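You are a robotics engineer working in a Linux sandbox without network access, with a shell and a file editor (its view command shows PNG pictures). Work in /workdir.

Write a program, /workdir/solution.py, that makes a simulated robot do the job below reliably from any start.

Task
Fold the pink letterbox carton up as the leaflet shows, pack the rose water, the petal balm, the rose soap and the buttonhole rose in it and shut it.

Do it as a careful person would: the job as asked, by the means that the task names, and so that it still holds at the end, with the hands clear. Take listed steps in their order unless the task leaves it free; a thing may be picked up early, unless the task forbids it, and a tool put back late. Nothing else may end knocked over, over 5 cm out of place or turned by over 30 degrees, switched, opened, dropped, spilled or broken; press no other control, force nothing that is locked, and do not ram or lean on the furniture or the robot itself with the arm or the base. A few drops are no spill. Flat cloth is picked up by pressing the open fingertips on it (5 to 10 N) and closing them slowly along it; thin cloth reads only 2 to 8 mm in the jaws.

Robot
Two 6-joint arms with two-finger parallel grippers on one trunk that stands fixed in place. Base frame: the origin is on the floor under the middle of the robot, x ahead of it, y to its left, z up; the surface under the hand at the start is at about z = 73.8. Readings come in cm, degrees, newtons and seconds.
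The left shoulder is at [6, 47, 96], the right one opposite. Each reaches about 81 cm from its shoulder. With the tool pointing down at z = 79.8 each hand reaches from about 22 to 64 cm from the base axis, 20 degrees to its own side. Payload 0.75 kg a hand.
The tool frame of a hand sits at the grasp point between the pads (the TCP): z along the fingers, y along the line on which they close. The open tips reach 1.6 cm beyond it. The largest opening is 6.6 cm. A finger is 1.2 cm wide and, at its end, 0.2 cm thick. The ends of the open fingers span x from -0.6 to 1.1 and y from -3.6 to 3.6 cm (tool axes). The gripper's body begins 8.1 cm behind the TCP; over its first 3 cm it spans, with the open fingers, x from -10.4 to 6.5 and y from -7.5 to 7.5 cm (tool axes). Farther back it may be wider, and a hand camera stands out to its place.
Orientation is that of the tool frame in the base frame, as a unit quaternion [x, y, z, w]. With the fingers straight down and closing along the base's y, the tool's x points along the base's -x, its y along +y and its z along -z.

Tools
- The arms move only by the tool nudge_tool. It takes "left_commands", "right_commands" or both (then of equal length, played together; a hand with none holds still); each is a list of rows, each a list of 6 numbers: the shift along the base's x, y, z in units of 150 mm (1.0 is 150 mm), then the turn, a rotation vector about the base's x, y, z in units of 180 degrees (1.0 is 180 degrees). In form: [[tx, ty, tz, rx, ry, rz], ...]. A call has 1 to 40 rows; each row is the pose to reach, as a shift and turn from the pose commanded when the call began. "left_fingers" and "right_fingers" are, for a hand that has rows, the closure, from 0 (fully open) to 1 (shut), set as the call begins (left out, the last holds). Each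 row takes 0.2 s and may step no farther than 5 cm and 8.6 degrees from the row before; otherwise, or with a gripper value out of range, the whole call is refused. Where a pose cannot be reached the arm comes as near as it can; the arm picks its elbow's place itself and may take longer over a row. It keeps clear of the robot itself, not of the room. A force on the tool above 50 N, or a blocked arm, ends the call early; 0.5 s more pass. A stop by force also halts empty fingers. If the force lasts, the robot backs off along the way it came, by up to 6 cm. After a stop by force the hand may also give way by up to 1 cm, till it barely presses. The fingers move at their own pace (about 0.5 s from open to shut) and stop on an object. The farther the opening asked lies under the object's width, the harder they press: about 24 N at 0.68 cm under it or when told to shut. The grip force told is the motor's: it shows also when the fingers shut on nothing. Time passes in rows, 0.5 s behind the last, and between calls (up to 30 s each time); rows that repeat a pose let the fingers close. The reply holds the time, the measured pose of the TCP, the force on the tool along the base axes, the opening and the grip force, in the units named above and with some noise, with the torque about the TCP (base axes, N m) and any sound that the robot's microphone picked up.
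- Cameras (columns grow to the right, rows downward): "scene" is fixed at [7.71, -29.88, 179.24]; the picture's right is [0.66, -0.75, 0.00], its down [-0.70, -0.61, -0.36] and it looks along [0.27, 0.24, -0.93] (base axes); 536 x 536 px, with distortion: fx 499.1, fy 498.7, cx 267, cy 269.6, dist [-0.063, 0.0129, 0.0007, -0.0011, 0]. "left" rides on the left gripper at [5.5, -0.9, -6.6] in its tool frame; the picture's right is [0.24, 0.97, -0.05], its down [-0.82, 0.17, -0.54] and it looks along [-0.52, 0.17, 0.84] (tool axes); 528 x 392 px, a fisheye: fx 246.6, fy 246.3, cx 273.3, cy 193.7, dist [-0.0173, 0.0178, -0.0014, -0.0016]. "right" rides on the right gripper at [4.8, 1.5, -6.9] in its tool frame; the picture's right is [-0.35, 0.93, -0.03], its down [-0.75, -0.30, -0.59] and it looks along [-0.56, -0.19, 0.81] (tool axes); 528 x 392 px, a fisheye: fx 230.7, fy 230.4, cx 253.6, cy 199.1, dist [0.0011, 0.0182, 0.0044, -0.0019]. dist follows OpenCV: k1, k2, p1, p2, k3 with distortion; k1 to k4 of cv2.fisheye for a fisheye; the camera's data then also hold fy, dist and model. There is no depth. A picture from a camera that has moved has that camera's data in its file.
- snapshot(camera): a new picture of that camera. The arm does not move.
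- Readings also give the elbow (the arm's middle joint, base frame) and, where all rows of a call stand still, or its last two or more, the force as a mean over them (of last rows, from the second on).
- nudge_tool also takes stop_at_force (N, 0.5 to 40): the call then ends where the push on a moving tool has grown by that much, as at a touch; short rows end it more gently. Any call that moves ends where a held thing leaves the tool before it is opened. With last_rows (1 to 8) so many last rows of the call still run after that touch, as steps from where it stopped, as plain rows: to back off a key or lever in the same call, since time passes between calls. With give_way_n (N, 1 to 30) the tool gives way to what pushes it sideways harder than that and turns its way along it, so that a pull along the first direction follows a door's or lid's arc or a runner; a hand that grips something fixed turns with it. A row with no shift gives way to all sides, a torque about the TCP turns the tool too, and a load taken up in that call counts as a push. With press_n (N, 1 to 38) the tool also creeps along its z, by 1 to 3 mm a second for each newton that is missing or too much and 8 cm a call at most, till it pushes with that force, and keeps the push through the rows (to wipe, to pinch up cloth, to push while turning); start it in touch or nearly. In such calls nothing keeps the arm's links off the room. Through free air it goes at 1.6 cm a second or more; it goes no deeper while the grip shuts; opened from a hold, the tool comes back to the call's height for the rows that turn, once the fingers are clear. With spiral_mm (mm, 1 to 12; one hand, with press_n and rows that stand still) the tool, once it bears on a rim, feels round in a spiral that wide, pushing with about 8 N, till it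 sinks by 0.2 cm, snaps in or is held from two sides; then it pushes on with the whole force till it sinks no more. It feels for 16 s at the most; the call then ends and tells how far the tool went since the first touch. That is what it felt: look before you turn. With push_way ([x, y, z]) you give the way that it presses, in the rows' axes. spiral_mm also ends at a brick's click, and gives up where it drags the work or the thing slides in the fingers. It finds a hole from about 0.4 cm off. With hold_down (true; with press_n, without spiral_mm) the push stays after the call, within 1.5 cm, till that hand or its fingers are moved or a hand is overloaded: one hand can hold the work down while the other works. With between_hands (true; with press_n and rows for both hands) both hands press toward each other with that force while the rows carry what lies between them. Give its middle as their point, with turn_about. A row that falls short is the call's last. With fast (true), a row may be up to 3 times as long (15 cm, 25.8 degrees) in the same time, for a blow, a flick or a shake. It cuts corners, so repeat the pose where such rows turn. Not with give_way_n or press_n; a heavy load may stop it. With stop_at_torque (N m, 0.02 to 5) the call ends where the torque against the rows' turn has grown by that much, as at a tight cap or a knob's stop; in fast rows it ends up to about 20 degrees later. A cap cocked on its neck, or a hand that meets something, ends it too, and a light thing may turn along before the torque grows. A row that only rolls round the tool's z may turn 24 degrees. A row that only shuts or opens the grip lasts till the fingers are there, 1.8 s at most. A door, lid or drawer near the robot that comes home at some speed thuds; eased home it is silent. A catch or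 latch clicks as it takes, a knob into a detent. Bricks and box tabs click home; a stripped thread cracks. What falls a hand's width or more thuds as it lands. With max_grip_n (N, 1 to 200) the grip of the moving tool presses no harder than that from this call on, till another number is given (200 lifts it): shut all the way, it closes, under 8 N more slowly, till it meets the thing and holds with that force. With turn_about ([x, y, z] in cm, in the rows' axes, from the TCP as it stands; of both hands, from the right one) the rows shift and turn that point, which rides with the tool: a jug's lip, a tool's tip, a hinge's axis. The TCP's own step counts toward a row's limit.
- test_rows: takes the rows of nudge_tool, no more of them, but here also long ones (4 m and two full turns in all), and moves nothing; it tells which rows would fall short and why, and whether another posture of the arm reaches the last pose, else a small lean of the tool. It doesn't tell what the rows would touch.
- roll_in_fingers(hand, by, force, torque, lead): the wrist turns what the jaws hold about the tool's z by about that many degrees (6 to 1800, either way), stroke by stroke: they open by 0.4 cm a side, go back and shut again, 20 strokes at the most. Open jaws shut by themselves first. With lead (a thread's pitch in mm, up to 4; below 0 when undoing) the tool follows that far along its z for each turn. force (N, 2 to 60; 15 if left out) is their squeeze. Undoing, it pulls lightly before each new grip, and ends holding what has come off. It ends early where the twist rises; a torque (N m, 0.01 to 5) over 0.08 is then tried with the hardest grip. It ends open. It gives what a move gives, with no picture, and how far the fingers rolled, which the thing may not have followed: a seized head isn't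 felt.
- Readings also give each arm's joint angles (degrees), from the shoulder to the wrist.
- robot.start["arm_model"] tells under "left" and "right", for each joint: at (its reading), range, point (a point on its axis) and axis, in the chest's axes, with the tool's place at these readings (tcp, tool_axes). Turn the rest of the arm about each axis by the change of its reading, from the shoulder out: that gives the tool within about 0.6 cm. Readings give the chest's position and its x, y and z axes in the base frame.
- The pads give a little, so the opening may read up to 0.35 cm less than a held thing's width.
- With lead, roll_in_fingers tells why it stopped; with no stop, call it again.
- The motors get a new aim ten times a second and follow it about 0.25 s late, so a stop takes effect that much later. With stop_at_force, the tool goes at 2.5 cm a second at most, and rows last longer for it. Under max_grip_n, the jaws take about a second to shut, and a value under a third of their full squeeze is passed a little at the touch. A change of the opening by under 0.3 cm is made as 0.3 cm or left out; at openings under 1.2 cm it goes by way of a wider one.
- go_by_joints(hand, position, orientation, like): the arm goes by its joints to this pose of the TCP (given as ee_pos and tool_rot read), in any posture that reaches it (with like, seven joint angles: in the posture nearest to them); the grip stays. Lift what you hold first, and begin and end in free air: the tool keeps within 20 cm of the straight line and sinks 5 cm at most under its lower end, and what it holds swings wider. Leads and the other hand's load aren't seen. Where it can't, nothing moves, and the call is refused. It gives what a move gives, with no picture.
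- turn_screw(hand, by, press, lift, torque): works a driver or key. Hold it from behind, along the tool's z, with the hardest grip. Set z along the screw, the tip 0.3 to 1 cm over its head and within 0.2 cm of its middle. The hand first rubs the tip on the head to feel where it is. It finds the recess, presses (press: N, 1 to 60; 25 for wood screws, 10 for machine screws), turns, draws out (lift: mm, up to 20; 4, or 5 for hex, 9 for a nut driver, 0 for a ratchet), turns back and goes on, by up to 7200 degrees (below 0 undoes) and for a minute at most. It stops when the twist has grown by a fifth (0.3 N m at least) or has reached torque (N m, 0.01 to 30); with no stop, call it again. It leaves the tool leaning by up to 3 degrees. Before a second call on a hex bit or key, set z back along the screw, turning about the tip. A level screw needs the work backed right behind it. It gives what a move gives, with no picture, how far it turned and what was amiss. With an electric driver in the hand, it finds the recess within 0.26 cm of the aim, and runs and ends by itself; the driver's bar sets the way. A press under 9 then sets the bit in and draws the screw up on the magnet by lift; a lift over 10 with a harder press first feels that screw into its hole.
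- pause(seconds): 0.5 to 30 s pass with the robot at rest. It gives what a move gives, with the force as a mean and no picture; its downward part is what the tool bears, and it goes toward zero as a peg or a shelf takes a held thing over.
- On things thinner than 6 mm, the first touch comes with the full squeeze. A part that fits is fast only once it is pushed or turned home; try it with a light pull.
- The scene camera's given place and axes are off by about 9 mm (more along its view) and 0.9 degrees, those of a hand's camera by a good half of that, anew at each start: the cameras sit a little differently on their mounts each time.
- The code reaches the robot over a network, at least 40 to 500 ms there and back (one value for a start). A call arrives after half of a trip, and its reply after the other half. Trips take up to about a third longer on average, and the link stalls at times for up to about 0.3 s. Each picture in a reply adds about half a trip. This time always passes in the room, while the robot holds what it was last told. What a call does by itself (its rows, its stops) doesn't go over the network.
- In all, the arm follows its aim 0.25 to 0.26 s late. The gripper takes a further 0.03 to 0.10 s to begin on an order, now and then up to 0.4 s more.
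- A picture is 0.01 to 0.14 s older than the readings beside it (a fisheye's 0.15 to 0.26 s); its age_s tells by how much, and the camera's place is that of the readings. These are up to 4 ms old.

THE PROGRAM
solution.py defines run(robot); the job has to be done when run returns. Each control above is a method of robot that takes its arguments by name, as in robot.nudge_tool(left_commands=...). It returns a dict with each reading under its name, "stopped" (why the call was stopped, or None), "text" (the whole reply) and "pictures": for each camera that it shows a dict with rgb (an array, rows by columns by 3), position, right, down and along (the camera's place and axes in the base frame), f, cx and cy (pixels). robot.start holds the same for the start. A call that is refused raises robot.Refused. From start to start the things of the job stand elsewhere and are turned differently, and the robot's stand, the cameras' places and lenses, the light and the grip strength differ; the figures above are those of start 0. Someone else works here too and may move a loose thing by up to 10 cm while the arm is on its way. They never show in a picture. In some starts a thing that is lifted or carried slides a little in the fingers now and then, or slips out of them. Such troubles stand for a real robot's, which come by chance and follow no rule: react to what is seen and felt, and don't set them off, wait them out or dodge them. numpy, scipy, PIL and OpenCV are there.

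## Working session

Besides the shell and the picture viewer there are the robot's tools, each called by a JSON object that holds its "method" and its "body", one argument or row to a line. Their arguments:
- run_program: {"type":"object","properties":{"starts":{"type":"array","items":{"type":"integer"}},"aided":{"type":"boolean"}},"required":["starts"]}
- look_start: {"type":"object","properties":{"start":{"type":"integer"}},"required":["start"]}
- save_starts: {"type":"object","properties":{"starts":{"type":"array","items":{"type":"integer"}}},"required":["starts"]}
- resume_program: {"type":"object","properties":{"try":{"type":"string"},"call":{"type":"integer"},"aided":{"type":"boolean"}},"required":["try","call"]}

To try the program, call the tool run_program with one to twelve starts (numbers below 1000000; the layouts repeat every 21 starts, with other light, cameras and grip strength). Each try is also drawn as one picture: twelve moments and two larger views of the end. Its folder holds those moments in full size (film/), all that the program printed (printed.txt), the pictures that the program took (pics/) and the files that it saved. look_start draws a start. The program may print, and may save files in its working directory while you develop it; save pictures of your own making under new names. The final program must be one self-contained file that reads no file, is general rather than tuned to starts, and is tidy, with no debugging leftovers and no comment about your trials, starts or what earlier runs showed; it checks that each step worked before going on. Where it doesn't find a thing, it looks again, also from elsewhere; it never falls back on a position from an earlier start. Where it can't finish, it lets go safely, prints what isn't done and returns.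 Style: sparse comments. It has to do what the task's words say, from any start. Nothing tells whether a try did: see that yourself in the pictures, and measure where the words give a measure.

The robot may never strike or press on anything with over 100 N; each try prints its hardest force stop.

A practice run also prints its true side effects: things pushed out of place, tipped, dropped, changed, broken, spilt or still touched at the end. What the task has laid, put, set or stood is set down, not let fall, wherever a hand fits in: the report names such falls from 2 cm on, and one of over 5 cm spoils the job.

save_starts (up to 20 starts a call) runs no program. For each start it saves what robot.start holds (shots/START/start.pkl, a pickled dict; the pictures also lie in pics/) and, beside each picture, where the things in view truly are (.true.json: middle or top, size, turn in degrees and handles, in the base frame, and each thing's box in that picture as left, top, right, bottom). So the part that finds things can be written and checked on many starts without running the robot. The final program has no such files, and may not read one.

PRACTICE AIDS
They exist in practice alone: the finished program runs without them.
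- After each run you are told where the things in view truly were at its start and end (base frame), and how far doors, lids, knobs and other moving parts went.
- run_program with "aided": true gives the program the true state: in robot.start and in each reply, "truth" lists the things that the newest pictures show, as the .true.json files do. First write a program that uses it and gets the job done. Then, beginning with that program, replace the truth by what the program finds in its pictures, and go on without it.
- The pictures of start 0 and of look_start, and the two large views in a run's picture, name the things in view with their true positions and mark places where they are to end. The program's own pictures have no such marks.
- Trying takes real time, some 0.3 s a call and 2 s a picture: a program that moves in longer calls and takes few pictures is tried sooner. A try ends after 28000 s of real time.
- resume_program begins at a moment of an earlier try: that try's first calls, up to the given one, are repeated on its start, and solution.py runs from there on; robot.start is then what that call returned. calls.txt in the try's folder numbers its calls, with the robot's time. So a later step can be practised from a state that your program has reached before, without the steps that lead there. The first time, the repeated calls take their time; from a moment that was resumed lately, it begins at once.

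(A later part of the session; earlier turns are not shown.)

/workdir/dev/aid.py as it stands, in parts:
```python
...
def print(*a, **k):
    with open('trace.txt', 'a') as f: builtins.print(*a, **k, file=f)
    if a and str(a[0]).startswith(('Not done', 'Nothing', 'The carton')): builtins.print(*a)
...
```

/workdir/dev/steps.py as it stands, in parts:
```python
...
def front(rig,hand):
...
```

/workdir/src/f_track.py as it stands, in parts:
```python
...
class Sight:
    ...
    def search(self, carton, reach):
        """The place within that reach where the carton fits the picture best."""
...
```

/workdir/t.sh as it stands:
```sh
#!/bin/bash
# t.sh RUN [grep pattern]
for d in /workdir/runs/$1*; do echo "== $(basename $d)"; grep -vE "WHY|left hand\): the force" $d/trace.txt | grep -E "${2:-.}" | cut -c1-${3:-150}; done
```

{"method": "run_program", "body": {
  "starts": [2,3,5,6,7,8],
  "aided": true
}}

```text
start 2: the program ran to its end; ended at 1227 s after 597 calls; force stops 0; side effects: none; picture: runs/085_start2/film.png
truly, at the start (base frame, cm): pink letterbox carton middle [42.8, 0.6, 74.7], turned 142.0 degrees; rose water middle [31.5, 31.8, 75.8], turned -146.0 degrees; pink letterbox carton inside top [42.7, 0.5, 74.9], turned 142.0 degrees; petal balm middle [44.8, 26.7, 75.7], turned 89.0 degrees; rose soap middle [26.9, -43.3, 75.6], turned 26.0 degrees; buttonhole rose middle [43.1, -35.9, 77.1], turned -128.0 degrees; pink letterbox carton lid middle [29.9, -16.1, 74.7], turned to 0.0 degrees (shut 90.0, open 0.0); pink letterbox carton back wall middle [36.2, -7.9, 74.7], turned to -0.0 degrees (shut 90.0, open 0.0); pink letterbox carton left lid wing middle [39.0, -23.5, 74.7], turned to 0.0 degrees (shut 90.0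, open 0.0); pink letterbox carton right side middle [32.7, 8.5, 74.7], turned to 0.0 degrees (shut 90.0, open 0.0); pink letterbox carton lid flap middle [23.9, -23.9, 74.7], turned to 0.0 degrees (shut 90.0, open 0.0); pink letterbox carton right lid wing middle [20.4, -9.2, 74.7], turned to 0.0 degrees (shut 90.0, open 0.0); pink letterbox carton left back ear middle [46.4, -15.7, 74.7], turned to 0.0 degrees (shut 90.0, open 0.0); pink letterbox carton right back ear middle [26.1, -0.1, 74.7], turned to 0.0 degrees (shut 90.0, open 0.0); pink letterbox carton right front ear middle [39.3, 17.0, 74.7], turned to -0.0 degrees (shut 90.0, open 0.0); pink letterbox carton left side middle [53.0, -7.2, 74.7], turned to 0.0 degrees (shut 90.0, open 0.0)
truly, at the end (base frame, cm): pink letterbox carton wall top middle [44.3, 8.9, 80.1], turned to 77.2 degrees (shut 90.0, open 0.0); pink letterbox carton front wall middle [44.4, 9.2, 77.4], turned to 89.6 degrees (shut 90.0, open 0.0); pink letterbox carton inner wall middle [44.3, 8.5, 77.6], turned to 101.8 degrees (shut 90.0, open 0.0); pink letterbox carton back wall middle [42.3, -6.9, 77.4], turned to 90.3 degrees (shut 90.0, open 0.0); pink letterbox carton lid middle [43.3, 0.7, 79.8], turned to 91.2 degrees (shut 90.0, open 0.0); pink letterbox carton right lid wing middle [33.8, 2.2, 77.8], turned to 94.2 degrees (shut 90.0, open 0.0); pink letterbox carton left side middle [53.4, -0.2, 77.4], turned to 89.4 degrees (shut 90.0, open 0.0); pink letterbox carton right side middle [33.2, 2.4, 77.4], turned to 89.4 degrees (shut 90.0, open 0.0); leaflet middle [74.4, -13.1, 87.8], turned -110.0 degrees
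truly, parts that move: pink letterbox carton lid turns from 90 (shut) to 0 (open) degrees: 0 at the start, 0 to 91.2 on the way, 91.2 at the end; pink letterbox carton back wall turns from 90 (shut) to 0 (open) degrees: -0 at the start, -0.5 to 90.5 on the way, 90.3 at the end; pink letterbox carton left lid wing turns from 90 (shut) to 0 (open) degrees: 0 at the start, 0 to 167.5 on the way, 96.6 at the end; pink letterbox carton right side turns from 90 (shut) to 0 (open) degrees: 0 at the start, 0 to 159.6 on the way, 89.4 at the end; pink letterbox carton lid flap turns from 90 (shut) to 0 (open) degrees: 0 at the start, -16.6 to 121.3 on the way, 89.1 at the end; pink letterbox carton right lid wing turns from 90 (shut) to 0 (open) degrees: 0 at the start, 0 to 164.1 on the way, 94.2 at the end; pink letterbox carton left back ear turns from 90 (shut) to 0 (open) degrees: 0 at the start, -68.2 to 172 on the way, 98.2 at the end; pink letterbox carton right back ear turns from 90 (shut) to 0 (open) degrees: 0 at the start, -74 to 165 on the way, 90.8 at the end
The carton is folded, packed and shut.

start 3: the program ran to its end; ended at 1413 s after 579 calls; force stops 1, the hardest at 50 N; side effects: none; picture: runs/085_start3/film.png
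truly, at the start (base frame, cm): pink letterbox carton middle [36.4, -15.2, 73.6], turned 149.0 degrees; rose water middle [44.1, 21.2, 74.7], turned -162.0 degrees; pink letterbox carton inside top [36.4, -15.4, 73.8], turned 149.0 degrees; petal balm middle [32.8, 20.6, 74.7], turned -156.0 degrees; rose soap middle [23.6, -54.5, 74.6], turned -84.0 degrees; buttonhole rose middle [48.1, -55.6, 76.1], turned -109.0 degrees; pink letterbox carton right front ear middle [31.1, 0.6, 73.6], turned to -0.0 degrees (shut 90.0, open 0.0); pink letterbox carton right side middle [25.5, -8.6, 73.6], turned to 0.0 degrees (shut 90.0, open 0.0); pink letterbox carton front wall middle [42.1, -6.0, 73.6], turned to -0.0 degrees (shut 90.0, open 0.0); pink letterbox carton wall top middle [43.6, -3.4, 73.6], turned to -0.0 degrees (shut 90.0, open 0.0); pink letterbox carton inner wall middle [45.1, -0.9, 73.6], turned to -0.0 degrees (shut 90.0, open 0.0); pink letterbox carton right back ear middle [19.9, -17.8, 73.6], turned to 0.0 degrees (shut 90.0, open 0.0); pink letterbox carton left lid wing middle [35.4, -39.7, 73.6], turned to 0.0 degrees (shut 90.0, open 0.0); pink letterbox carton back wall middle [30.8, -24.5, 73.6], turned to -0.0 degrees (shut 90.0, open 0.0); pink letterbox carton left back ear middle [41.8, -31.0, 73.6], turned to 0.0 degrees (shut 90.0, open 0.0); pink letterbox carton lid middle [25.5, -33.3, 73.6], turned to -0.0 degrees (shut 90.0, open 0.0)
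truly, at the end (base frame, cm): pink letterbox carton middle [40.5, 3.8, 73.6], turned 174.0 degrees; rose water middle [34.9, 6.8, 75.0], turned 87.0 degrees; pink letterbox carton inside top [40.4, 3.6, 73.8], turned 174.0 degrees; petal balm middle [38.8, 6.2, 75.0], turned -84.0 degrees; rose soap middle [22.6, -55.4, 74.6], turned -80.0 degrees; buttonhole rose middle [40.6, 0.2, 76.4], turned 86.0 degrees; pink letterbox carton inner wall middle [41.5, 13.5, 79.1], turned to 68.1 degrees (shut 90.0, open 0.0); pink letterbox carton left back ear middle [46.9, -4.7, 76.3], turned to 91.1 degrees (shut 90.0, open 0.0); pink letterbox carton left side middle [50.6, 2.7, 76.3], turned to 89.2 degrees (shut 90.0, open 0.0); pink letterbox carton right back ear middle [32.5, -3.1, 76.3], turned to 93.2 degrees (shut 90.0, open 0.0); pink letterbox carton left front ear middle [48.5, 11.0, 76.3], turned to 85.8 degrees (shut 90.0, open 0.0); pink letterbox carton right side middle [30.3, 4.8, 76.3], turned to 89.2 degrees (shut 90.0, open 0.0); pink letterbox carton wall top middle [41.7, 15.8, 77.6], turned to 42.8 degrees (shut 90.0, open 0.0); pink letterbox carton right front ear middle [34.1, 12.5, 76.3], turned to 85.8 degrees (shut 90.0, open 0.0); pink letterbox carton back wall middle [39.4, -7.0, 73.7], turned to 2.4 degrees (shut 90.0, open 0.0); pink letterbox carton front wall middle [41.5, 13.8, 75.4], turned to 42.9 degrees (shut 90.0, open 0.0)
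truly, parts that move: pink letterbox carton right front ear turns from 90 (shut) to 0 (open) degrees: -0 at the start, -67.1 to 146 on the way, 85.8 at the end; pink letterbox carton right side turns from 90 (shut) to 0 (open) degrees: 0 at the start, 0 to 159.3 on the way, 89.2 at the end; pink letterbox carton front wall turns from 90 (shut) to 0 (open) degrees: -0 at the start, -0 to 90.5 on the way, 42.9 at the end; pink letterbox carton wall top turns from 90 (shut) to 0 (open) degrees: -0 at the start, -0 to 74.9 on the way, 42.8 at the end; pink letterbox carton inner wall turns from 90 (shut) to 0 (open) degrees: -0 at the start, -0 to 123.5 on the way, 68.1 at the end; pink letterbox carton right back ear turns from 90 (shut) to 0 (open) degrees: 0 at the start, -73 to 162.2 on the way, 93.2 at the end; pink letterbox carton left lid wing turns from 90 (shut) to 0 (open) degrees: 0 at the start, 0 to 165.6 on the way, 95.8 at the end; pink letterbox carton back wall turns from 90 (shut) to 0 (open) degrees: -0 at the start, -0 to 82.6 on the way, 2.4 at the end
Not done: packing the gifts, shutting the lid (could not pack).

start 5: the program ran to its end; ended at 977 s after 450 calls; force stops 0; side effects: none; picture: runs/085_start5/film.png
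truly, at the start (base frame, cm): pink letterbox carton middle [46.7, 16.4, 75.1], turned -176.0 degrees; rose water middle [43.8, 45.6, 76.3], turned -16.0 degrees; pink letterbox carton inside top [46.7, 16.2, 75.2], turned -176.0 degrees; petal balm middle [42.4, -26.8, 76.2], turned 101.0 degrees; rose soap middle [34.4, 42.5, 76.1], turned -104.0 degrees; buttonhole rose middle [68.0, -11.1, 77.6], turned -90.0 degrees; pink letterbox carton right lid wing middle [36.5, -5.8, 75.1], turned to 0.0 degrees (shut 90.0, open 0.0); pink letterbox carton right back ear middle [34.7, 4.8, 75.1], turned to 0.0 degrees (shut 90.0, open 0.0); pink letterbox carton lid middle [48.2, -4.7, 75.1], turned to 0.0 degrees (shut 90.0, open 0.0); pink letterbox carton back wall middle [47.4, 5.6, 75.1], turned to -0.0 degrees (shut 90.0, open 0.0); pink letterbox carton lid flap middle [48.9, -14.5, 75.1], turned to 0.0 degrees (shut 90.0, open 0.0); pink letterbox carton inner wall middle [45.5, 33.1, 75.1], turned to -0.0 degrees (shut 90.0, open 0.0); pink letterbox carton wall top middle [45.7, 30.2, 75.1], turned to -0.0 degrees (shut 90.0, open 0.0); pink letterbox carton right side middle [33.9, 15.5, 75.1], turned to 0.0 degrees (shut 90.0, open 0.0); pink letterbox carton right front ear middle [33.1, 26.2, 75.1], turned to -0.0 degrees (shut 90.0, open 0.0); pink letterbox carton front wall middle [45.9, 27.2, 75.1], turned to -0.0 degrees (shut 90.0, open 0.0)
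truly, at the end (base frame, cm): pink letterbox carton wall top middle [44.4, 6.9, 80.4], turned to 92.1 degrees (shut 90.0, open 0.0); pink letterbox carton front wall middle [44.5, 7.2, 77.8], turned to 89.5 degrees (shut 90.0, open 0.0); pink letterbox carton lid flap middle [44.3, 6.1, 78.0], turned to 86.9 degrees (shut 90.0, open 0.0); pink letterbox carton inner wall middle [44.4, 6.5, 77.8], turned to 87.1 degrees (shut 90.0, open 0.0); pink letterbox carton lid middle [43.1, -1.6, 80.3], turned to 92.8 degrees (shut 90.0, open 0.0); pink letterbox carton back wall middle [41.9, -9.0, 77.8], turned to 87.7 degrees (shut 90.0, open 0.0); pink letterbox carton right lid wing middle [33.7, 0.2, 78.3], turned to 93.3 degrees (shut 90.0, open 0.0); pink letterbox carton left side middle [53.2, -2.5, 77.8], turned to 89.7 degrees (shut 90.0, open 0.0); pink letterbox carton right side middle [33.2, 0.7, 77.8], turned to 89.7 degrees (shut 90.0, open 0.0); leaflet middle [82.5, 18.4, 88.2], turned -96.0 degrees
truly, parts that move: pink letterbox carton right lid wing turns from 90 (shut) to 0 (open) degrees: 0 at the start, -0.2 to 162.5 on the way, 93.3 at the end; pink letterbox carton right back ear turns from 90 (shut) to 0 (open) degrees: 0 at the start, -71.7 to 160 on the way, 90.1 at the end; pink letterbox carton lid turns from 90 (shut) to 0 (open) degrees: 0 at the start, 0 to 92.8 on the way, 92.8 at the end; pink letterbox carton back wall turns from 90 (shut) to 0 (open) degrees: -0 at the start, -1.3 to 90.5 on the way, 87.7 at the end; pink letterbox carton lid flap turns from 90 (shut) to 0 (open) degrees: 0 at the start, -16 to 121.6 on the way, 86.9 at the end; pink letterbox carton inner wall turns from 90 (shut) to 0 (open) degrees: -0 at the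 start, -0 to 110.4 on the way, 87.1 at the end; pink letterbox carton wall top turns from 90 (shut) to 0 (open) degrees: -0 at the start, -0 to 97.4 on the way, 92.1 at the end; pink letterbox carton right side turns from 90 (shut) to 0 (open) degrees: 0 at the start, 0 to 158.9 on the way, 89.7 at the end
The carton is folded, packed and shut.

start 6: the program ran to its end; ended at 1391 s after 605 calls; force stops 0; side effects: none; picture: runs/085_start6/film.png
truly, at the start (base frame, cm): pink letterbox carton middle [43.1, -16.2, 75.0], turned -5.0 degrees; rose water middle [67.7, 18.5, 76.1], turned 51.0 degrees; pink letterbox carton inside top [43.1, -16.0, 75.1], turned -5.0 degrees; petal balm middle [27.4, -35.7, 76.1], turned -78.0 degrees; rose soap middle [33.7, 18.3, 75.9], turned -154.0 degrees; buttonhole rose middle [40.9, -50.9, 77.4], turned -90.0 degrees; pink letterbox carton left lid wing middle [33.4, 6.3, 75.0], turned to 0.0 degrees (shut 90.0, open 0.0); pink letterbox carton left back ear middle [31.3, -4.3, 75.0], turned to 0.0 degrees (shut 90.0, open 0.0); pink letterbox carton lid middle [45.1, 4.8, 75.0], turned to 0.0 degrees (shut 90.0, open 0.0); pink letterbox carton back wall middle [44.1, -5.4, 75.0], turned to -0.0 degrees (shut 90.0, open 0.0); pink letterbox carton inner wall middle [41.5, -32.9, 75.0], turned to -0.0 degrees (shut 90.0, open 0.0); pink letterbox carton wall top middle [41.7, -30.0, 75.0], turned to -0.0 degrees (shut 90.0, open 0.0); pink letterbox carton lid flap middle [46.0, 14.6, 75.0], turned to 0.0 degrees (shut 90.0, open 0.0); pink letterbox carton front wall middle [42.0, -27.0, 75.0], turned to -0.0 degrees (shut 90.0, open 0.0); pink letterbox carton left front ear middle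 [29.3, -25.7, 75.0], turned to -0.0 degrees (shut 90.0, open 0.0); pink letterbox carton left side middle [30.3, -15.0, 75.0], turned to 0.0 degrees (shut 90.0, open 0.0)
truly, at the end (base frame, cm): pink letterbox carton middle [42.3, -0.4, 75.0], turned 6.0 degrees; rose water middle [70.3, 17.6, 76.1], turned 56.0 degrees; pink letterbox carton inside top [42.3, -0.3, 75.1], turned 6.0 degrees; petal balm middle [27.4, -35.7, 76.1], turned -78.0 degrees; rose soap middle [62.6, 7.0, 75.9], turned 127.0 degrees; buttonhole rose middle [40.9, -50.9, 77.4], turned -90.0 degrees; pink letterbox carton right lid wing middle [49.6, 21.6, 78.1], turned to 93.4 degrees (shut 90.0, open 0.0); pink letterbox carton right back ear middle [48.7, 8.0, 77.7], turned to 91.8 degrees (shut 90.0, open 0.0); pink letterbox carton right side middle [52.5, 0.7, 77.7], turned to 89.6 degrees (shut 90.0, open 0.0); pink letterbox carton lid middle [40.1, 20.5, 76.0], turned to 5.6 degrees (shut 90.0, open 0.0); pink letterbox carton back wall middle [41.2, 10.3, 75.0], turned to 1.2 degrees (shut 90.0, open 0.0); pink letterbox carton lid flap middle [39.2, 28.6, 79.1], turned to 68.3 degrees (shut 90.0, open 0.0); pink letterbox carton left back ear middle [34.3, 6.5, 77.7], turned to 91.5 degrees (shut 90.0, open 0.0); pink letterbox carton wall top middle [43.2, -8.2, 80.3], turned to 91.9 degrees (shut 90.0, open 0.0); pink letterbox carton inner wall middle [43.1, -7.9, 77.7], turned to 87.3 degrees (shut 90.0, open 0.0); pink letterbox carton left lid wing middle [30.5, 19.6, 78.1], turned to 93.1 degrees (shut 90.0, open 0.0)
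truly, parts that move: pink letterbox carton left lid wing turns from 90 (shut) to 0 (open) degrees: 0 at the start, 0 to 161.4 on the way, 93.1 at the end; pink letterbox carton left back ear turns from 90 (shut) to 0 (open) degrees: 0 at the start, -73.7 to 158.8 on the way, 91.5 at the end; pink letterbox carton lid turns from 90 (shut) to 0 (open) degrees: 0 at the start, -0.9 to 27.4 on the way, 5.6 at the end; pink letterbox carton back wall turns from 90 (shut) to 0 (open) degrees: -0 at the start, -0.1 to 83.1 on the way, 1.2 at the end; pink letterbox carton inner wall turns from 90 (shut) to 0 (open) degrees: -0 at the start, -0 to 109.6 on the way, 87.3 at the end; pink letterbox carton wall top turns from 90 (shut) to 0 (open) degrees: -0 at the start, -0 to 97.4 on the way, 91.9 at the end; pink letterbox carton lid flap turns from 90 (shut) to 0 (open) degrees: 0 at the start, -15.5 to 120.5 on the way, 68.3 at the end; pink letterbox carton front wall turns from 90 (shut) to 0 (open) degrees: -0 at the start, -0 to 90.6 on the way, 89.5 at the end
Not done: packing the gifts, shutting the lid (could not pack).

start 7: the program ran to its end; ended at 1057 s after 478 calls; force stops 0; side effects: none; picture: runs/085_start7/film.png
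truly, at the start (base frame, cm): pink letterbox carton middle [40.9, -14.8, 74.7], turned -11.0 degrees; rose water middle [56.4, 27.9, 75.8], turned 93.0 degrees; pink letterbox carton inside top [40.9, -14.6, 74.8], turned -11.0 degrees; petal balm middle [33.7, 30.3, 75.8], turned 159.0 degrees; rose soap middle [31.5, -52.2, 75.7], turned -176.0 degrees; buttonhole rose middle [54.8, -52.4, 77.1], turned -68.0 degrees; pink letterbox carton left lid wing middle [33.4, 8.5, 74.7], turned to 0.0 degrees (shut 90.0, open 0.0); pink letterbox carton left back ear middle [30.3, -1.8, 74.7], turned to 0.0 degrees (shut 90.0, open 0.0); pink letterbox carton lid middle [44.8, 6.0, 74.7], turned to 0.0 degrees (shut 90.0, open 0.0); pink letterbox carton back wall middle [42.9, -4.1, 74.7], turned to -0.0 degrees (shut 90.0, open 0.0); pink letterbox carton inner wall middle [37.8, -31.2, 74.7], turned to -0.0 degrees (shut 90.0, open 0.0); pink letterbox carton wall top middle [38.3, -28.4, 74.7], turned to -0.0 degrees (shut 90.0, open 0.0); pink letterbox carton lid flap middle [46.7, 15.7, 74.7], turned to 0.0 degrees (shut 90.0, open 0.0); pink letterbox carton front wall middle [38.9, -25.4, 74.7], turned to -0.0 degrees (shut 90.0, open 0.0); pink letterbox carton left front ear middle [26.3, -23.0, 74.7], turned to -0.0 degrees (shut 90.0, open 0.0); pink letterbox carton left side middle [28.3, -12.4, 74.7], turned to 0.0 degrees (shut 90.0, open 0.0)
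truly, at the end (base frame, cm): pink letterbox carton middle [42.1, 0.9, 74.7], turned 6.0 degrees; rose water middle [67.5, 10.6, 75.8], turned 95.0 degrees; pink letterbox carton inside top [42.1, 1.0, 74.8], turned 6.0 degrees; petal balm middle [29.9, 38.4, 75.8], turned -160.0 degrees; rose soap middle [31.5, -52.2, 75.7], turned -176.0 degrees; buttonhole rose middle [54.8, -52.4, 77.1], turned -68.0 degrees; pink letterbox carton lid flap middle [38.9, 29.9, 78.7], turned to 68.6 degrees (shut 90.0, open 0.0); pink letterbox carton left lid wing middle [30.4, 20.9, 77.7], turned to 95.0 degrees (shut 90.0, open 0.0); pink letterbox carton lid middle [39.8, 21.8, 75.7], turned to 5.6 degrees (shut 90.0, open 0.0); pink letterbox carton right lid wing middle [49.2, 22.9, 77.7], turned to 96.0 degrees (shut 90.0, open 0.0)
truly, parts that move: pink letterbox carton left lid wing turns from 90 (shut) to 0 (open) degrees: 0 at the start, -0.6 to 165 on the way, 95 at the end; pink letterbox carton left back ear turns from 90 (shut) to 0 (open) degrees: 0 at the start, -73.7 to 167.9 on the way, 96.4 at the end; pink letterbox carton lid turns from 90 (shut) to 0 (open) degrees: 0 at the start, -0.1 to 30.2 on the way, 5.6 at the end; pink letterbox carton back wall turns from 90 (shut) to 0 (open) degrees: -0 at the start, -0.2 to 85.9 on the way, 1 at the end; pink letterbox carton inner wall turns from 90 (shut) to 0 (open) degrees: -0 at the start, -0 to 111 on the way, 91.2 at the end; pink letterbox carton wall top turns from 90 (shut) to 0 (open) degrees: -0 at the start, -0 to 97.2 on the way, 88 at the end; pink letterbox carton lid flap turns from 90 (shut) to 0 (open) degrees: 0 at the start, -16.3 to 121.9 on the way, 68.6 at the end; pink letterbox carton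 front wall turns from 90 (shut) to 0 (open) degrees: -0 at the start, -0 to 90.4 on the way, 89.5 at the end
Not done: packing the gifts, shutting the lid (could not pack).

start 8: the program ran to its end; ended at 971 s after 383 calls; force stops 0; side effects: none; picture: runs/085_start8/film.png
truly, at the start (base frame, cm): pink letterbox carton middle [44.7, -16.4, 75.0], turned 42.0 degrees; rose water middle [30.3, -37.9, 76.1], turned -108.0 degrees; pink letterbox carton inside top [44.6, -16.2, 75.1], turned 42.0 degrees; petal balm middle [71.2, 18.6, 76.1], turned -24.0 degrees; rose soap middle [54.5, 38.4, 76.0], turned 159.0 degrees; buttonhole rose middle [41.5, -48.6, 77.4], turned -125.0 degrees; pink letterbox carton left front ear middle [42.4, -32.9, 75.0], turned to -0.0 degrees (shut 90.0, open 0.0); pink letterbox carton left side middle [35.2, -24.9, 75.0], turned to 0.0 degrees (shut 90.0, open 0.0); pink letterbox carton lid middle [30.6, -0.7, 75.0], turned to -0.0 degrees (shut 90.0, open 0.0); pink letterbox carton lid flap middle [24.0, 6.7, 75.0], turned to -0.0 degrees (shut 90.0, open 0.0); pink letterbox carton front wall middle [52.0, -24.4, 75.0], turned to -0.0 degrees (shut 90.0, open 0.0); pink letterbox carton right lid wing middle [39.1, 7.5, 75.0], turned to 0.0 degrees (shut 90.0, open 0.0); pink letterbox carton wall top middle [54.0, -26.6, 75.0], turned to -0.0 degrees (shut 90.0, open 0.0); pink letterbox carton left back ear middle [28.0, -16.9, 75.0], turned to 0.0 degrees (shut 90.0, open 0.0); pink letterbox carton left lid wing middle [21.6, -8.3, 75.0], turned to 0.0 degrees (shut 90.0, open 0.0); pink letterbox carton inner wall middle [55.9, -28.8, 75.0], turned to -0.0 degrees (shut 90.0, open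 0.0)
truly, at the end (base frame, cm): pink letterbox carton wall top middle [43.8, -8.4, 80.3], turned to 90.9 degrees (shut 90.0, open 0.0); pink letterbox carton front wall middle [43.8, -8.7, 77.6], turned to 89.5 degrees (shut 90.0, open 0.0); pink letterbox carton lid flap middle [43.7, -7.5, 78.0], turned to 87.2 degrees (shut 90.0, open 0.0); pink letterbox carton inner wall middle [43.8, -8.0, 77.6], turned to 88.4 degrees (shut 90.0, open 0.0); pink letterbox carton back wall middle [42.0, 7.7, 77.6], turned to 87.7 degrees (shut 90.0, open 0.0); pink letterbox carton lid middle [42.9, 0.2, 80.2], turned to 92.6 degrees (shut 90.0, open 0.0); pink letterbox carton left lid wing middle [33.5, -1.2, 78.2], turned to 97.0 degrees (shut 90.0, open 0.0); pink letterbox carton right side middle [53.0, 0.6, 77.6], turned to 89.6 degrees (shut 90.0, open 0.0); pink letterbox carton left side middle [32.9, -1.7, 77.6], turned to 91.4 degrees (shut 90.0, open 0.0); leaflet middle [81.4, -26.6, 88.1], turned -91.0 degrees
truly, parts that move: pink letterbox carton left front ear turns from 90 (shut) to 0 (open) degrees: -0 at the start, -67.7 to 149.4 on the way, 89.6 at the end; pink letterbox carton left side turns from 90 (shut) to 0 (open) degrees: 0 at the start, 0 to 159.8 on the way, 91.4 at the end; pink letterbox carton lid turns from 90 (shut) to 0 (open) degrees: -0 at the start, -0.2 to 92.6 on the way, 92.6 at the end; pink letterbox carton lid flap turns from 90 (shut) to 0 (open) degrees: -0 at the start, -17 to 122.2 on the way, 87.2 at the end; pink letterbox carton front wall turns from 90 (shut) to 0 (open) degrees: -0 at the start, -0 to 90.1 on the way, 89.5 at the end; pink letterbox carton right lid wing turns from 90 (shut) to 0 (open) degrees: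 0 at the start, 0 to 168.7 on the way, 97.5 at the end; pink letterbox carton wall top turns from 90 (shut) to 0 (open) degrees: -0 at the start, -0 to 97.8 on the way, 90.9 at the end; pink letterbox carton left back ear turns from 90 (shut) to 0 (open) degrees: 0 at the start, -74.8 to 160.4 on the way, 92.2 at the end
The carton is folded, packed and shut.
```

```bash
cd /workdir && ./t.sh 085_start2 . 140 | grep -v CHECKP
```

```text
== 085_start2
cal 19 [2.2 3.9 5.3] (array([-0.28, -0.2 , 74.56]), np.float64(0.09364752508747642))
  [53]  rose at [ 42.7 -35.9] 324 err [-0.1  0.2]
  [64]  balm at [44.3 26.5] 0 err [-0.2  0. ]
161s slide the cart [86] c43.3,2.0 y150  a0.78 
181s slide the cart [96] c43.5,2.8 y155  a0.78 
198s slide the cart [106] c43.8,3.7 y161  a0.79 
217s slide the cart [116] c43.8,4.3 y165  a0.79 
236s slide the cart [126] c43.6,4.8 y169  a0.78 
253s slide the cart [136] c43.5,5.1 y172  a0.78 
270s slide the cart [146] c43.4,5.3 y174  a0.78 
287s slide the cart [156] c43.4,5.3 y175  a0.77 
303s slide the cart [166] c43.3,5.4 y176  a0.79 
320s slide the cart [176] c43.3,5.4 y177  a0.78 
336s slide the cart [186] c43.3,5.4 y177  a0.77 
353s slide the cart [196] c43.2,5.5 y177  a0.77 
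369s slide the cart [206] c43.2,5.5 y178  a0.76 
  level 0.02 -0.13 17.3
417s lift a side [225] c43.1,5.7 y179 fe-=40 side-=30 a0.77 
  side 0.58 -0.07 23.2 [232] c43.1,5.7 y179 be-=-68 fe-=-61 side-=158
448s stand a side u [237] c43.1,5.7 y179 be-=-37 fe-=-28 side-=91 a0.71 
  level 0.06 0.17 24.8
485s lift a side [250] c43.2,5.7 y179 fe+=40 side+=28 a0.72 
  side 0.28 -0.11 23.5 [257] c43.2,5.7 y179 be+=-74 fe+=-67 side+=160
517s stand a side u [262] c43.2,5.7 y179 be+=-40 fe+=-32 side+=93 a0.64 
536s fold a front e [270] c43.2,5.7 y179 fe+=84 side+=87 a0.65 
556s fold a front e [278] c43.2,5.7 y179 fe-=84 side-=85 a0.64 
  level 0.05 0.12 20.6
591s lift the front [291] c43.3,5.7 y179 front=40 inner=25 top=10 a0.63 
  ease 20.4 0.83
  ease 20.5 0.83
  ease 20.5 0.83
625s lock the front [308] c43.3,5.7 y178 front=90 inner=120 fe-=90 side-=88 fe+=90 top=59 a0.63 
  press [ 7.03 -7.91  5.79] 20.2 0.94 [311] c43.3,5.7 y178 inner=107 top=73
  press [ 6.85 -7.77  5.74] 15.8 0.94 [317] c43.2,6.0 y177 inner=110 top=70
  press [ 7.15 -7.    4.64] 20.7 0.94 [322] c43.2,6.0 y177 
659s lock the front [329] c43.5,5.8 y176 front=52 inner=71 fe-=86 fe+=86 top=40 a0.70 
  ease 7.4 0.88
693s lock the front [349] c43.6,5.7 y176 front=90 inner=118 fe-=90 side-=91 fe+=90 side+=91 top=62 a0.53 
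  !! 353 {'heard': 'click, click'}
  press [ 6.96 -7.68  5.72] 23.5 0.9 [353] c43.6,5.8 y176 inner=100 top=80
710s lock the front [359] c43.7,5.9 y175 front=90 inner=98 top=81 a0.57 
744s slide the cart [375] c43.6,4.4 y174  a0.61 
762s slide the cart [385] c43.5,3.2 y173  a0.62 
779s slide the cart [395] c43.4,2.3 y173  a0.61 
797s slide the cart [405] c43.2,1.2 y172  a0.61 
827s fold a back ea [420] c43.2,1.1 y172 inner=100 be+=91 side+=89 a0.65 
848s fold a back ea [429] c43.3,1.2 y173 be-=99 side-=89 a0.60 
  level -0.02 0.1 23.4
905s raise the back [451] c43.4,1.1 y173 back=38 lid=26 flap=-2 top=79 a0.62 
925s bend a wing in [460] c43.4,1.1 y173 back=38 lid=27 wing+=76 a0.56 
948s bend a wing in [469] c43.3,1.0 y172 back=38 wing-=68 lid=27 a0.59 
972s bend the flap  [478] c43.4,1.0 y172 back=1 lid=6 flap=68 a0.58 
991s crease a wing [484] c43.4,1.0 y172 wing-=97 lid=6 a0.55 
1007s crease a wing [490] c43.4,1.0 y172 back=4 lid=0 wing+=94 a0.54  ERR wing+=106/94
  [503] water at [32.  32.2] 36 err [0.8 0.6]
  [516]  soap at [ 26.6 -43.4] 24 err [-0.   0.1]
  [528]  balm at [52.1 30.1] 0 err [-0.3  0. ]
  [540]  rose at [ 51.9 -36.3] 228 err [ 0.1 -0.2]
  LIMIT 553 right reach 59.5 lo [   5.  -25.   33.   -0.   88. -120.] hi [ 51.  51. 112.   1.  94.   7.]
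1167s lift the lid [572] c43.3,1.0 y173 back=2 inner=102 lid=18 flap=65 a0.54 
1188s push the back  [579] c43.3,1.1 y173 back=33 lid=29 flap=67 a0.57  ERR lid=22/29
1206s  [588] c43.3,1.1 y173 back=87 lid=70 flap=67 top=77 a0.59 
1226s  [597] c43.3,1.1 y173 back=90 lid=91 flap=89 a0.52  ERR flap=71/89
The carton is folded, packed and shut.
```

```bash
cd /workdir && ./t.sh 085_start3 . 170 | grep -v CHECKP
```

```text
== 085_start3
cal 20 [ 3.2  3.5 34.3] (array([ 0.09,  0.09, 73.64]), np.float64(-0.1654147961123158))
  [51] water at [44.6 21.7] 20 err [0.4 0.4]
  [61]  balm at [32.6 20.8] 0 err [-0.3  0.1]
181s slide the cart [87] c42.3,4.0 y177  a0.70 
201s slide the cart [97] c41.9,4.3 y-179  a0.71 
  level -0.31 -0.31 19.2
253s lift a side [116] c41.8,4.6 y-179 fe-=41 side-=24 a0.59 
  side -0.1 -0.24 19.4 [123] c41.7,4.6 y-179 be-=-68 fe-=-62 side-=158
287s stand a side u [128] c41.7,4.6 y-179 be-=-37 fe-=-29 side-=92 a0.61 
  level -0.19 0.18 17.7
326s lift a side [141] c41.7,4.6 y-179 fe+=40 side+=28 a0.56 
  side -0.23 -0.26 17.4 [148] c41.7,4.6 y-179 be+=-73 fe+=-67 side+=159
361s stand a side u [153] c41.7,4.6 y-179 be+=-40 fe+=-33 side+=93 a0.56 
383s fold a front e [161] c41.7,4.6 y-179 fe+=84 side+=88 a0.59 
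404s fold a front e [169] c41.7,4.6 y-179 fe-=86 side-=86 a0.65 
  level -0.26 0.07 19.1
442s lift the front [182] c41.7,4.6 y-179 front=38 inner=22 top=12 a0.54 
  ease 8.0 0.89
472s lock the front [195] c41.8,4.6 y-179 front=90 inner=119 fe-=90 side-=88 fe+=90 top=61 a0.54  ERR [0.38 0.04] 1.3
  !! 199 {'right hand out of reach, approached as far as the arm can': "row 5 (row 5: the arm would meet the robot's body; short by 1.1 cm and 1.0 degrees)"}
lock the front wall: the arm would meet the robot's body
496s lock the front [211] c41.8,3.6 y-177 front=90 inner=106 top=72 a0.51 
536s slide the cart [227] c41.2,-0.6 y173  a0.60 
573s fold a back ea [242] c41.2,-0.6 y174 inner=109 be+=94 a0.52 
595s fold a back ea [251] c41.5,-0.5 y175 be-=92 top=71 a0.62 
raise the back wall: the carton has been moved
623s raise the back [268] c41.4,1.0 y174 back=-0 front=48 inner=68 fe-=86 lid=0 flap=0 fe+=86 side+=89 top=43 a0.35 
raise the back wall: the carton has been moved
655s raise the back [283] c41.4,2.4 y174 back=-0 lid=0 flap=0 a0.37 
  level 0.14 0.09 29.3
726s raise the back [303] c41.7,3.7 y174 back=36 front=43 lid=26 flap=-3 a0.48 
748s bend a wing in [312] c41.7,3.7 y174 back=36 lid=26 wing+=75 a0.45 
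772s bend a wing in [321] c41.6,3.7 y174 back=35 wing-=75 lid=32 a0.42 
798s bend the flap  [330] c41.6,3.7 y174 back=1 lid=7 flap=69 a0.42 
818s crease a wing [336] c41.6,3.7 y174 wing-=96 lid=6 a0.32 
844s crease a wing [342] c41.7,3.8 y174 lid=5 wing+=93 a0.32  ERR wing+=101/93
867s  [349] c41.4,4.2 y174  a0.32  ERR [ 0.07 -0.48] -0.2
867s pack [352] c41.4,4.2 y174  a0.32  ERR [ 0.07 -0.48] -0.2
  [354] water at [52.4 30.1] 12 err [0.7 0.2]
  [368]  soap at [ 23.9 -54.2] 96 err [0.2 0.2]
  [384]  balm at [32.  30.1] 0 err [-0.4  0.3]
  [395]  rose at [ 48.5 -55.2] 340 err [0.3 0.3]
1034s pack [410] c41.3,4.1 y174  a0.26  ERR [ 0.04 -0.59] -0.4
  [413]  soap at [ 23.6 -54.5] 96 err [0.1 0. ]
  !! 414 {'stopped in row 6 (right hand)': 'the force on the tool passed its limit at 50 N (the readings are from after the stop); the commanded pose is now th
pack: stopped in row 6 (right hand): the force on the tool passed its limit at 50 N (the readings are from after the stop); the commanded pose is now the measured one
1064s pack [424] c41.3,4.1 y174  a0.29  ERR [-0.03 -0.53] -0.4
  [427]  soap at [ 23.6 -54.5] 96 err [0.1 0. ]
1112s pack [440] c40.9,4.0 y174  a0.37  ERR [0.05 0.32] 0.2
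  GIFT ERR 440 petal balm (array([ 22.7 , -51.5 ,  73.64]), 0) (array([39.59,  6.49, 73.64]), -83.0)
  [443]  soap at [ 23.6 -54.5] 100 err [0.3 0.2]
  [458]  balm NOT SEEN
pack: the petal balm is not where it seemed
1182s pack [469] c40.9,4.0 y174  a0.37  ERR [0.05 0.32] 0.0
  GIFT ERR 469 petal balm None (array([39.19,  6.59, 73.64]), -84.0)
  GIFT ERR 472 petal balm None (array([39.19,  6.59, 73.64]), -84.0)
  GIFT ERR 475 rose water None (array([35.29,  7.09, 73.64]), 87.0)
  GIFT ERR 475 petal balm None (array([39.19,  6.59, 73.64]), -84.0)
  GIFT ERR 478 petal balm None (array([39.19,  6.59, 73.64]), -84.0)
  GIFT ERR 481 petal balm None (array([39.19,  6.59, 73.64]), -84.0)
  GIFT ERR 484 petal balm None (array([39.19,  6.59, 73.64]), -84.0)
  GIFT ERR 488 petal balm None (array([39.19,  6.59, 73.64]), -84.0)
  GIFT ERR 491 petal balm None (array([39.19,  6.59, 73.64]), -84.0)
  GIFT ERR 494 petal balm None (array([39.19,  6.59, 73.64]), -84.0)
  GIFT ERR 497 petal balm None (array([39.19,  6.59, 73.64]), -84.0)
  GIFT ERR 500 petal balm None (array([39.19,  6.59, 73.64]), -84.0)
  [504]  soap at [ 23.3 -54.8] 100 err [0.1 0.1]
pack: the petal balm is not to be seen
1297s pack [525] c40.8,3.9 y174  a0.36  ERR [0.  0.4] -0.2
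  GIFT ERR 525 petal balm None (array([39.19,  6.49, 73.64]), -84.0)
  GIFT ERR 528 petal balm None (array([39.19,  6.49, 73.64]), -84.0)
  GIFT ERR 531 rose water None (array([35.19,  6.99, 73.64]), 87.0)
  GIFT ERR 531 petal balm None (array([39.19,  6.49, 73.64]), -84.0)
  GIFT ERR 534 petal balm None (array([39.19,  6.49, 73.64]), -84.0)
  GIFT ERR 537 petal balm None (array([39.19,  6.49, 73.64]), -84.0)
  GIFT ERR 540 petal balm None (array([39.19,  6.49, 73.64]), -84.0)
  GIFT ERR 544 petal balm None (array([39.19,  6.49, 73.64]), -84.0)
  GIFT ERR 547 petal balm None (array([39.19,  6.49, 73.64]), -84.0)
  GIFT ERR 550 petal balm None (array([39.19,  6.49, 73.64]), -84.0)
  GIFT ERR 553 petal balm None (array([39.19,  6.49, 73.64]), -84.0)
  GIFT ERR 556 petal balm None (array([39.19,  6.49, 73.64]), -84.0)
  [559]  soap at [ 23.  -54.8] 100 err [0.1 0.3]
1387s pack [567] c40.8,3.9 y174 lid=7 a0.33  ERR [-0.    0.51] 0.4
pack: the petal balm is not to be seen
Not done: packing the gifts, shutting the lid (could not pack).
```

```bash
cd /workdir && cat > n.sh <<'E'
#!/bin/bash
# notable lines of a run
for d in /workdir/runs/$1*; do echo "== $(basename $d) slides $(grep -c 's slide the' $d/trace.txt)"; python3 - $d/trace.txt "${2:-150}" <<'P'
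import sys,re,collections
L=[l.rstrip() for l in open(sys.argv[1])]; w=int(sys.argv[2]); prev=None; seen=set()
for i,l in enumerate(L):
    if l.startswith('CHECKPOINT'): continue
    step=re.match(r'\d+s ',l); nxt=L[i+1] if i+1<len(L) else ''
    if l.startswith(('  level','  side','cal ')) or 'click' in l: continue
    if l.startswith('  GIFT ERR'):
        k=re.sub(r'[-\d. ]+','',l)[:30]
        if k in seen: continue
        seen.add(k); l=l.replace('array','').replace('  ',' ')
    if step and 'ERR' not in l and (nxt.startswith('CHECKPOINT') or 'slide' in l or re.search(r'lock the front.*front=(89|90)|back=8\d lid=[67]',l)): continue
    m=re.match(r'  \[\d+\].*err \[(.*)\]',l)
    if m and max(abs(float(x)) for x in m[1].split())<0.6: continue
    print(l[:w])
P
done
E
chmod +x n.sh; for s in 5 6 7 8; do ./n.sh 085_start$s; done
```

```text
== 085_start5 slides 3
234s lift a side [120] c44.4,6.8 y-180 fe-=40 side-=31 a0.73
265s stand a side u [132] c44.3,6.8 y-180 be-=-37 fe-=-29 side-=91 a0.72
lift a side: the jaws shut to 0.0 cm
302s lift a side [151] c44.4,6.9 y-179 fe+=4 side+=0 a0.62
340s lift a side [170] c44.5,7.0 y-180 fe+=41 side+=28 a0.66
371s stand a side u [182] c44.5,7.0 y-180 be+=-39 fe+=-30 side+=92 a0.61
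390s fold a front e [190] c44.5,7.0 y-180 fe+=85 side+=84 a0.56
410s fold a front e [198] c44.5,7.0 y-180 fe-=86 side-=82 a0.66
444s lift the front [211] c44.6,7.1 y-180 front=40 inner=6 top=17 a0.59  ERR front=46/40
  ease 8.5 0.88
471s lock the front [224] c44.6,7.0 y-180 front=90 inner=100 fe-=90 side-=90 fe+=90 side+=90 top=81 a0.57  ERR [0.31 0.01] 0.4
  press [ 7.16 -7.59  5.6 ] 21.6 0.91 [226] c44.6,7.0 y-180 inner=86 top=95
485s lock the front [232] c43.6,0.3 y-178 tilt13 front=90 inner=85 top=94 a0.35  ERR [-0.97  0.7 ] -0.8 front=83/90
lock the front wall: the carton has been moved
587s fold a back ea [277] c42.9,-0.8 y169 be+=92 a0.58
607s fold a back ea [286] c43.2,-0.7 y171 be-=94 a0.49
663s raise the back [308] c43.2,-0.8 y171 back=37 lid=21 flap=-2 a0.57
683s bend a wing in [317] c43.2,-0.9 y171 back=38 lid=21 wing+=67 a0.54
705s bend a wing in [326] c43.2,-0.9 y171 back=37 wing-=68 lid=21 a0.52  ERR back=43/37
727s bend the flap  [335] c43.2,-0.9 y171 back=1 lid=6 flap=68 a0.50
746s crease a wing [341] c43.2,-0.9 y171 wing-=96 lid=5 a0.42
762s crease a wing [347] c43.2,-1.0 y171 lid=6 wing+=93 a0.44
  [359] water at [42.2 46.3] 164 err [-1.1  0.3]
918s lift the lid [425] c43.2,-0.9 y171 back=3 inner=87 lid=17 flap=65 a0.43
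939s push the back  [432] c43.2,-0.9 y171 back=32 lid=31 flap=68 a0.53
976s  [450] c43.2,-0.9 y171 back=88 lid=93 flap=87 a0.50
The carton is folded, packed and shut.
== 085_start6 slides 18
311s lift a side [143] c43.2,-7.7 y-1 fe+=41 side+=30 a0.80  ERR side+=38/30
346s stand a side u [155] c43.2,-7.7 y-1 be+=-38 fe+=-30 side+=92 a0.73
385s lift a side [168] c43.2,-7.7 y-1 fe-=41 side-=29 a0.68
420s stand a side u [180] c43.2,-7.7 y-1 be-=-40 fe-=-33 side-=93 a0.67
441s fold a front e [188] c43.2,-7.7 y-1 fe-=85 side-=86 a0.58
463s fold a front e [196] c43.2,-7.7 y-1 fe+=86 side+=87 a0.62
502s lift the front [209] c43.2,-7.7 y-1 front=41 inner=6 top=16 a0.58  ERR front=48/41
lock the front wall: the inner wall does not go in
535s lock the front [226] c43.2,-7.8 y-2 front=50 inner=38 fe-=87 side-=90 fe+=87 side+=90 top=54 a0.60
  ease 18.4 0.85
  ease 18.9 0.85
  ease 19.0 0.85
  press [-6.97 -7.58  5.62] 19.4 0.91 [252] c43.2,-7.8 y-1 inner=88 top=92
598s lock the front [258] c42.5,-1.4 y-7 tilt13 front=90 inner=86 top=94 a0.19  ERR [2.09 0.62] 4.5
lock the front wall: the carton has been moved
  [280]  soap at [61.7 27.1] 128 err [-0.8  0.4]
680s make room [293] c42.9,1.8 y-6  a0.59  ERR [-0.31  0.09] -0.1
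968s fold a back ea [428] c42.2,-0.3 y8 be-=92 a0.58
991s fold a back ea [437] c42.5,-0.3 y6 be+=92 a0.60
1054s raise the back [459] c42.4,-0.3 y6 back=37 inner=87 lid=27 flap=-1 a0.57  ERR flap=7/-1
1077s bend a wing in [468] c42.4,-0.3 y6 back=37 wing-=75 lid=27 a0.53
1101s bend a wing in [477] c42.4,-0.3 y6 back=37 lid=27 wing+=68 top=92 a0.54
1128s bend the flap  [486] c42.4,-0.3 y6 back=1 lid=7 flap=68 a0.42  ERR [-0.21  0.24] 0.1
1148s crease a wing [492] c42.4,-0.3 y6 lid=5 wing+=93 a0.46
1167s crease a wing [498] c42.4,-0.3 y6 wing-=93 lid=5 a0.47
  [511] water at [66.8 18.4] 52 err [-0.9 -0.5]
pack: the jaws shut to 4.07 cm
  [527] water at [67.1 18.4] 52 err [-0.8 -0.5]
pack: the jaws shut to 4.09 cm
  [543] water at [67.4 18.1] 56 err [-1.  -0.6]
pack: the jaws shut to 4.09 cm
  [560] water at [68.  18.1] 56 err [-0.6 -0.6]
  !! 563 {'stopped in row 4 (left hand)': 'the held thing left the tool; the commanded pose is now the measured one'}
  WHY 563 stopped in row 4 (left hand): the held thing left the tool; the commanded pose is now the measured one
pack: stopped in row 4 (left hand): the held thing left the tool; the commanded pose is now the measured one
  [577] water at [68.3 17.8] 56 err [-0.6 -0.7]
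pack: the jaws shut to 4.05 cm
  [593] water at [68.9 17.5] 56 err [-0.8 -0.7]
pack: the jaws shut to 4.12 cm
Not done: packing the gifts, shutting the lid (could not pack).
== 085_start7 slides 8
  [51] water at [56.6 26.5] 92 err [ 0.3 -1. ]
  !! 54 {'stopped in row 5 (left hand)': 'the held thing left the tool; the commanded pose is now the measured one'}
  WHY 54 stopped in row 5 (left hand): the held thing left the tool; the commanded pose is now the measured one
make room: stopped in row 5 (left hand): the held thing left the tool; the commanded pose is now the measured one
  [66] water at [56.9 25.6] 120 err [ 0.9 -1. ]
233s lift a side [120] c42.5,-5.5 y-3 fe+=40 side+=25 a0.72
266s stand a side u [132] c42.5,-5.5 y-3 be+=-37 fe+=-28 side+=91 a0.71
302s lift a side [145] c42.5,-5.5 y-3 fe-=42 side-=26 a0.66
334s stand a side u [157] c42.6,-5.5 y-3 be-=-40 fe-=-33 side-=92 a0.63
353s fold a front e [165] c42.6,-5.5 y-3 fe-=85 side-=87 a0.60
373s fold a front e [173] c42.6,-5.5 y-3 fe+=86 side+=84 a0.58
409s lift the front [186] c42.6,-5.5 y-3 front=36 inner=3 top=28 a0.58
  ease 8.7 0.88
  !! 201 {'left hand out of reach, approached as far as the arm can': "row 6 (row 6: the arm would meet the robot's body; short by 1.0 cm and 1.0 degr
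  WHY 201 the arm would meet the robot's body
lock the front wall: the arm would meet the robot's body
455s lock the front [213] c39.8,-3.1 y-13 tilt12 front=90 inner=99 wing+=2 top=80 a0.26  ERR [0.22 0.37] 0.4 front=83/90
  !! 214 {'stopped in row 12 (right hand)': 'the arm was blocked (hand on something outside); the commanded pose is now the measured one'}
  WHY 214 stopped in row 12 (right hand): the arm was blocked (hand on something outside); the commanded pose is now the
  [226] water at [68.9 15.7] 96 err [ 0.5 -1.5]
make room: the jaws shut to 4.09 cm
548s slide the cart [248] c40.6,1.4 y-17 inner=90 top=89 a0.49  ERR [0.24 0.25] 0.5
699s fold a back ea [323] c41.9,0.9 y8 be-=96 a0.53
719s fold a back ea [332] c42.2,0.8 y6 be+=90 a0.52
778s raise the back [354] c42.2,0.8 y6 back=37 lid=23 flap=-2 a0.57
798s bend a wing in [363] c42.2,0.8 y6 back=38 wing-=75 lid=23 a0.53
821s bend a wing in [372] c42.1,1.0 y7 back=36 lid=26 wing+=69 a0.53
845s bend the flap  [381] c42.1,0.9 y6 back=6 lid=0 flap=69 a0.49
864s crease a wing [387] c42.1,0.9 y6 back=0 lid=5 wing+=96 a0.36  ERR [0.31 0.06] 0.1
890s crease a wing [393] c42.1,0.9 y6 back=4 wing-=95 lid=0 a0.38  ERR wing-=107/95
  [405] water at [69.2 16. ] 96 err [ 0.1 -1.1]
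pack: the jaws shut to 4.09 cm
  [419] water at [69.5 15.7] 96 err [ 0.2 -1.3]
pack: the jaws shut to 4.09 cm
  [433] water at [69.8 15.7] 96 err [ 0.2 -1.2]
pack: the jaws shut to 4.09 cm
  [447] water at [70.1 15.4] 96 err [ 0.3 -1.3]
pack: the jaws shut to 4.09 cm
  [462] water at [69.2 12.7] 96 err [1.6 2. ]
  [464] water at [67.7  9.1] 96 err [ 0.3 -1.1]
pack: the rose water is out of reach
pack: the rose water is out of reach
Not done: packing the gifts, shutting the lid (could not pack).
== 085_start8 slides 3
198s lift a side [89] c43.2,-6.9 y0 fe+=40 side+=27 a0.71
232s stand a side u [101] c43.1,-6.9 y0 be+=-37 fe+=-29 side+=92 a0.65
271s lift a side [114] c43.1,-6.9 y0 fe-=42 side-=28 a0.67
305s stand a side u [126] c43.1,-6.9 y0 be-=-41 fe-=-32 side-=93 a0.60
326s fold a front e [134] c43.1,-6.9 y0 fe-=86 side-=86 a0.51
348s fold a front e [142] c43.1,-6.9 y0 fe+=86 side+=82 a0.62
386s lift the front [155] c43.2,-6.9 y0 front=40 inner=6 top=25 a0.59
  ease 6.5 0.89
416s lock the front [168] c43.3,-6.8 y1 front=90 inner=100 fe-=90 side-=90 fe+=90 side+=90 top=81 a0.51  ERR [-0.22  0.32] -0.1
  press [-6.73 -7.19  4.6 ] 16.2 0.91 [171] c43.3,-6.9 y1 inner=86 top=95
434s lock the front [177] c43.3,-6.9 y1 front=90 inner=86 top=94 a0.52  ERR [-0.33  0.07] -0.0
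508s fold a back ea [208] c42.5,-0.2 y9 be-=92 a0.62
531s fold a back ea [217] c42.9,-0.2 y6 be+=91 a0.58
594s raise the back [239] c43.0,-0.2 y7 back=38 lid=26 flap=-3 a0.56
617s bend a wing in [248] c43.0,-0.2 y7 back=38 wing-=74 lid=26 a0.52
642s bend a wing in [257] c42.9,0.0 y7 back=39 lid=27 wing+=69 a0.54
668s bend the flap  [266] c43.0,-0.1 y7 back=6 lid=0 flap=69 a0.48  ERR lid=8/0
689s crease a wing [272] c43.0,0.0 y7 back=0 lid=5 wing+=98 a0.44
707s crease a wing [278] c43.0,0.0 y7 back=3 wing-=97 lid=0 a0.48  ERR wing-=111/97
  [290] water at [ 30.8 -36.8] 72 err [0.4 1. ]
  LIMIT 301 right reach 59.6 lo [  5. -25.  31.  -1.  90.   2.] hi [ 57.  52. 112.  -0.  97. 136.]
  [315]  balm at [72.2 18.4] 0 err [ 0.9 -0.3]
  [327]  rose at [ 42.3 -48.7] 324 err [ 0.7 -0.2]
  LIMIT 339 right reach 59.8 lo [   5.  -25.   30.   -1.   91. -140.] hi [ 49.  53. 112.  -0.  98.   2.]
894s lift the lid [358] c42.9,-0.5 y6 back=4 inner=88 lid=18 flap=65 a0.37
927s push the back  [365] c43.0,-0.5 y6 back=38 lid=31 flap=67 a0.52  ERR back=47/38 lid=21/31
946s  [374] c42.9,-0.5 y6 back=90 lid=67 flap=67 top=91 a0.58
969s  [383] c42.9,-0.5 y6 back=88 lid=93 flap=87 a0.53
The carton is folded, packed and shut.
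```

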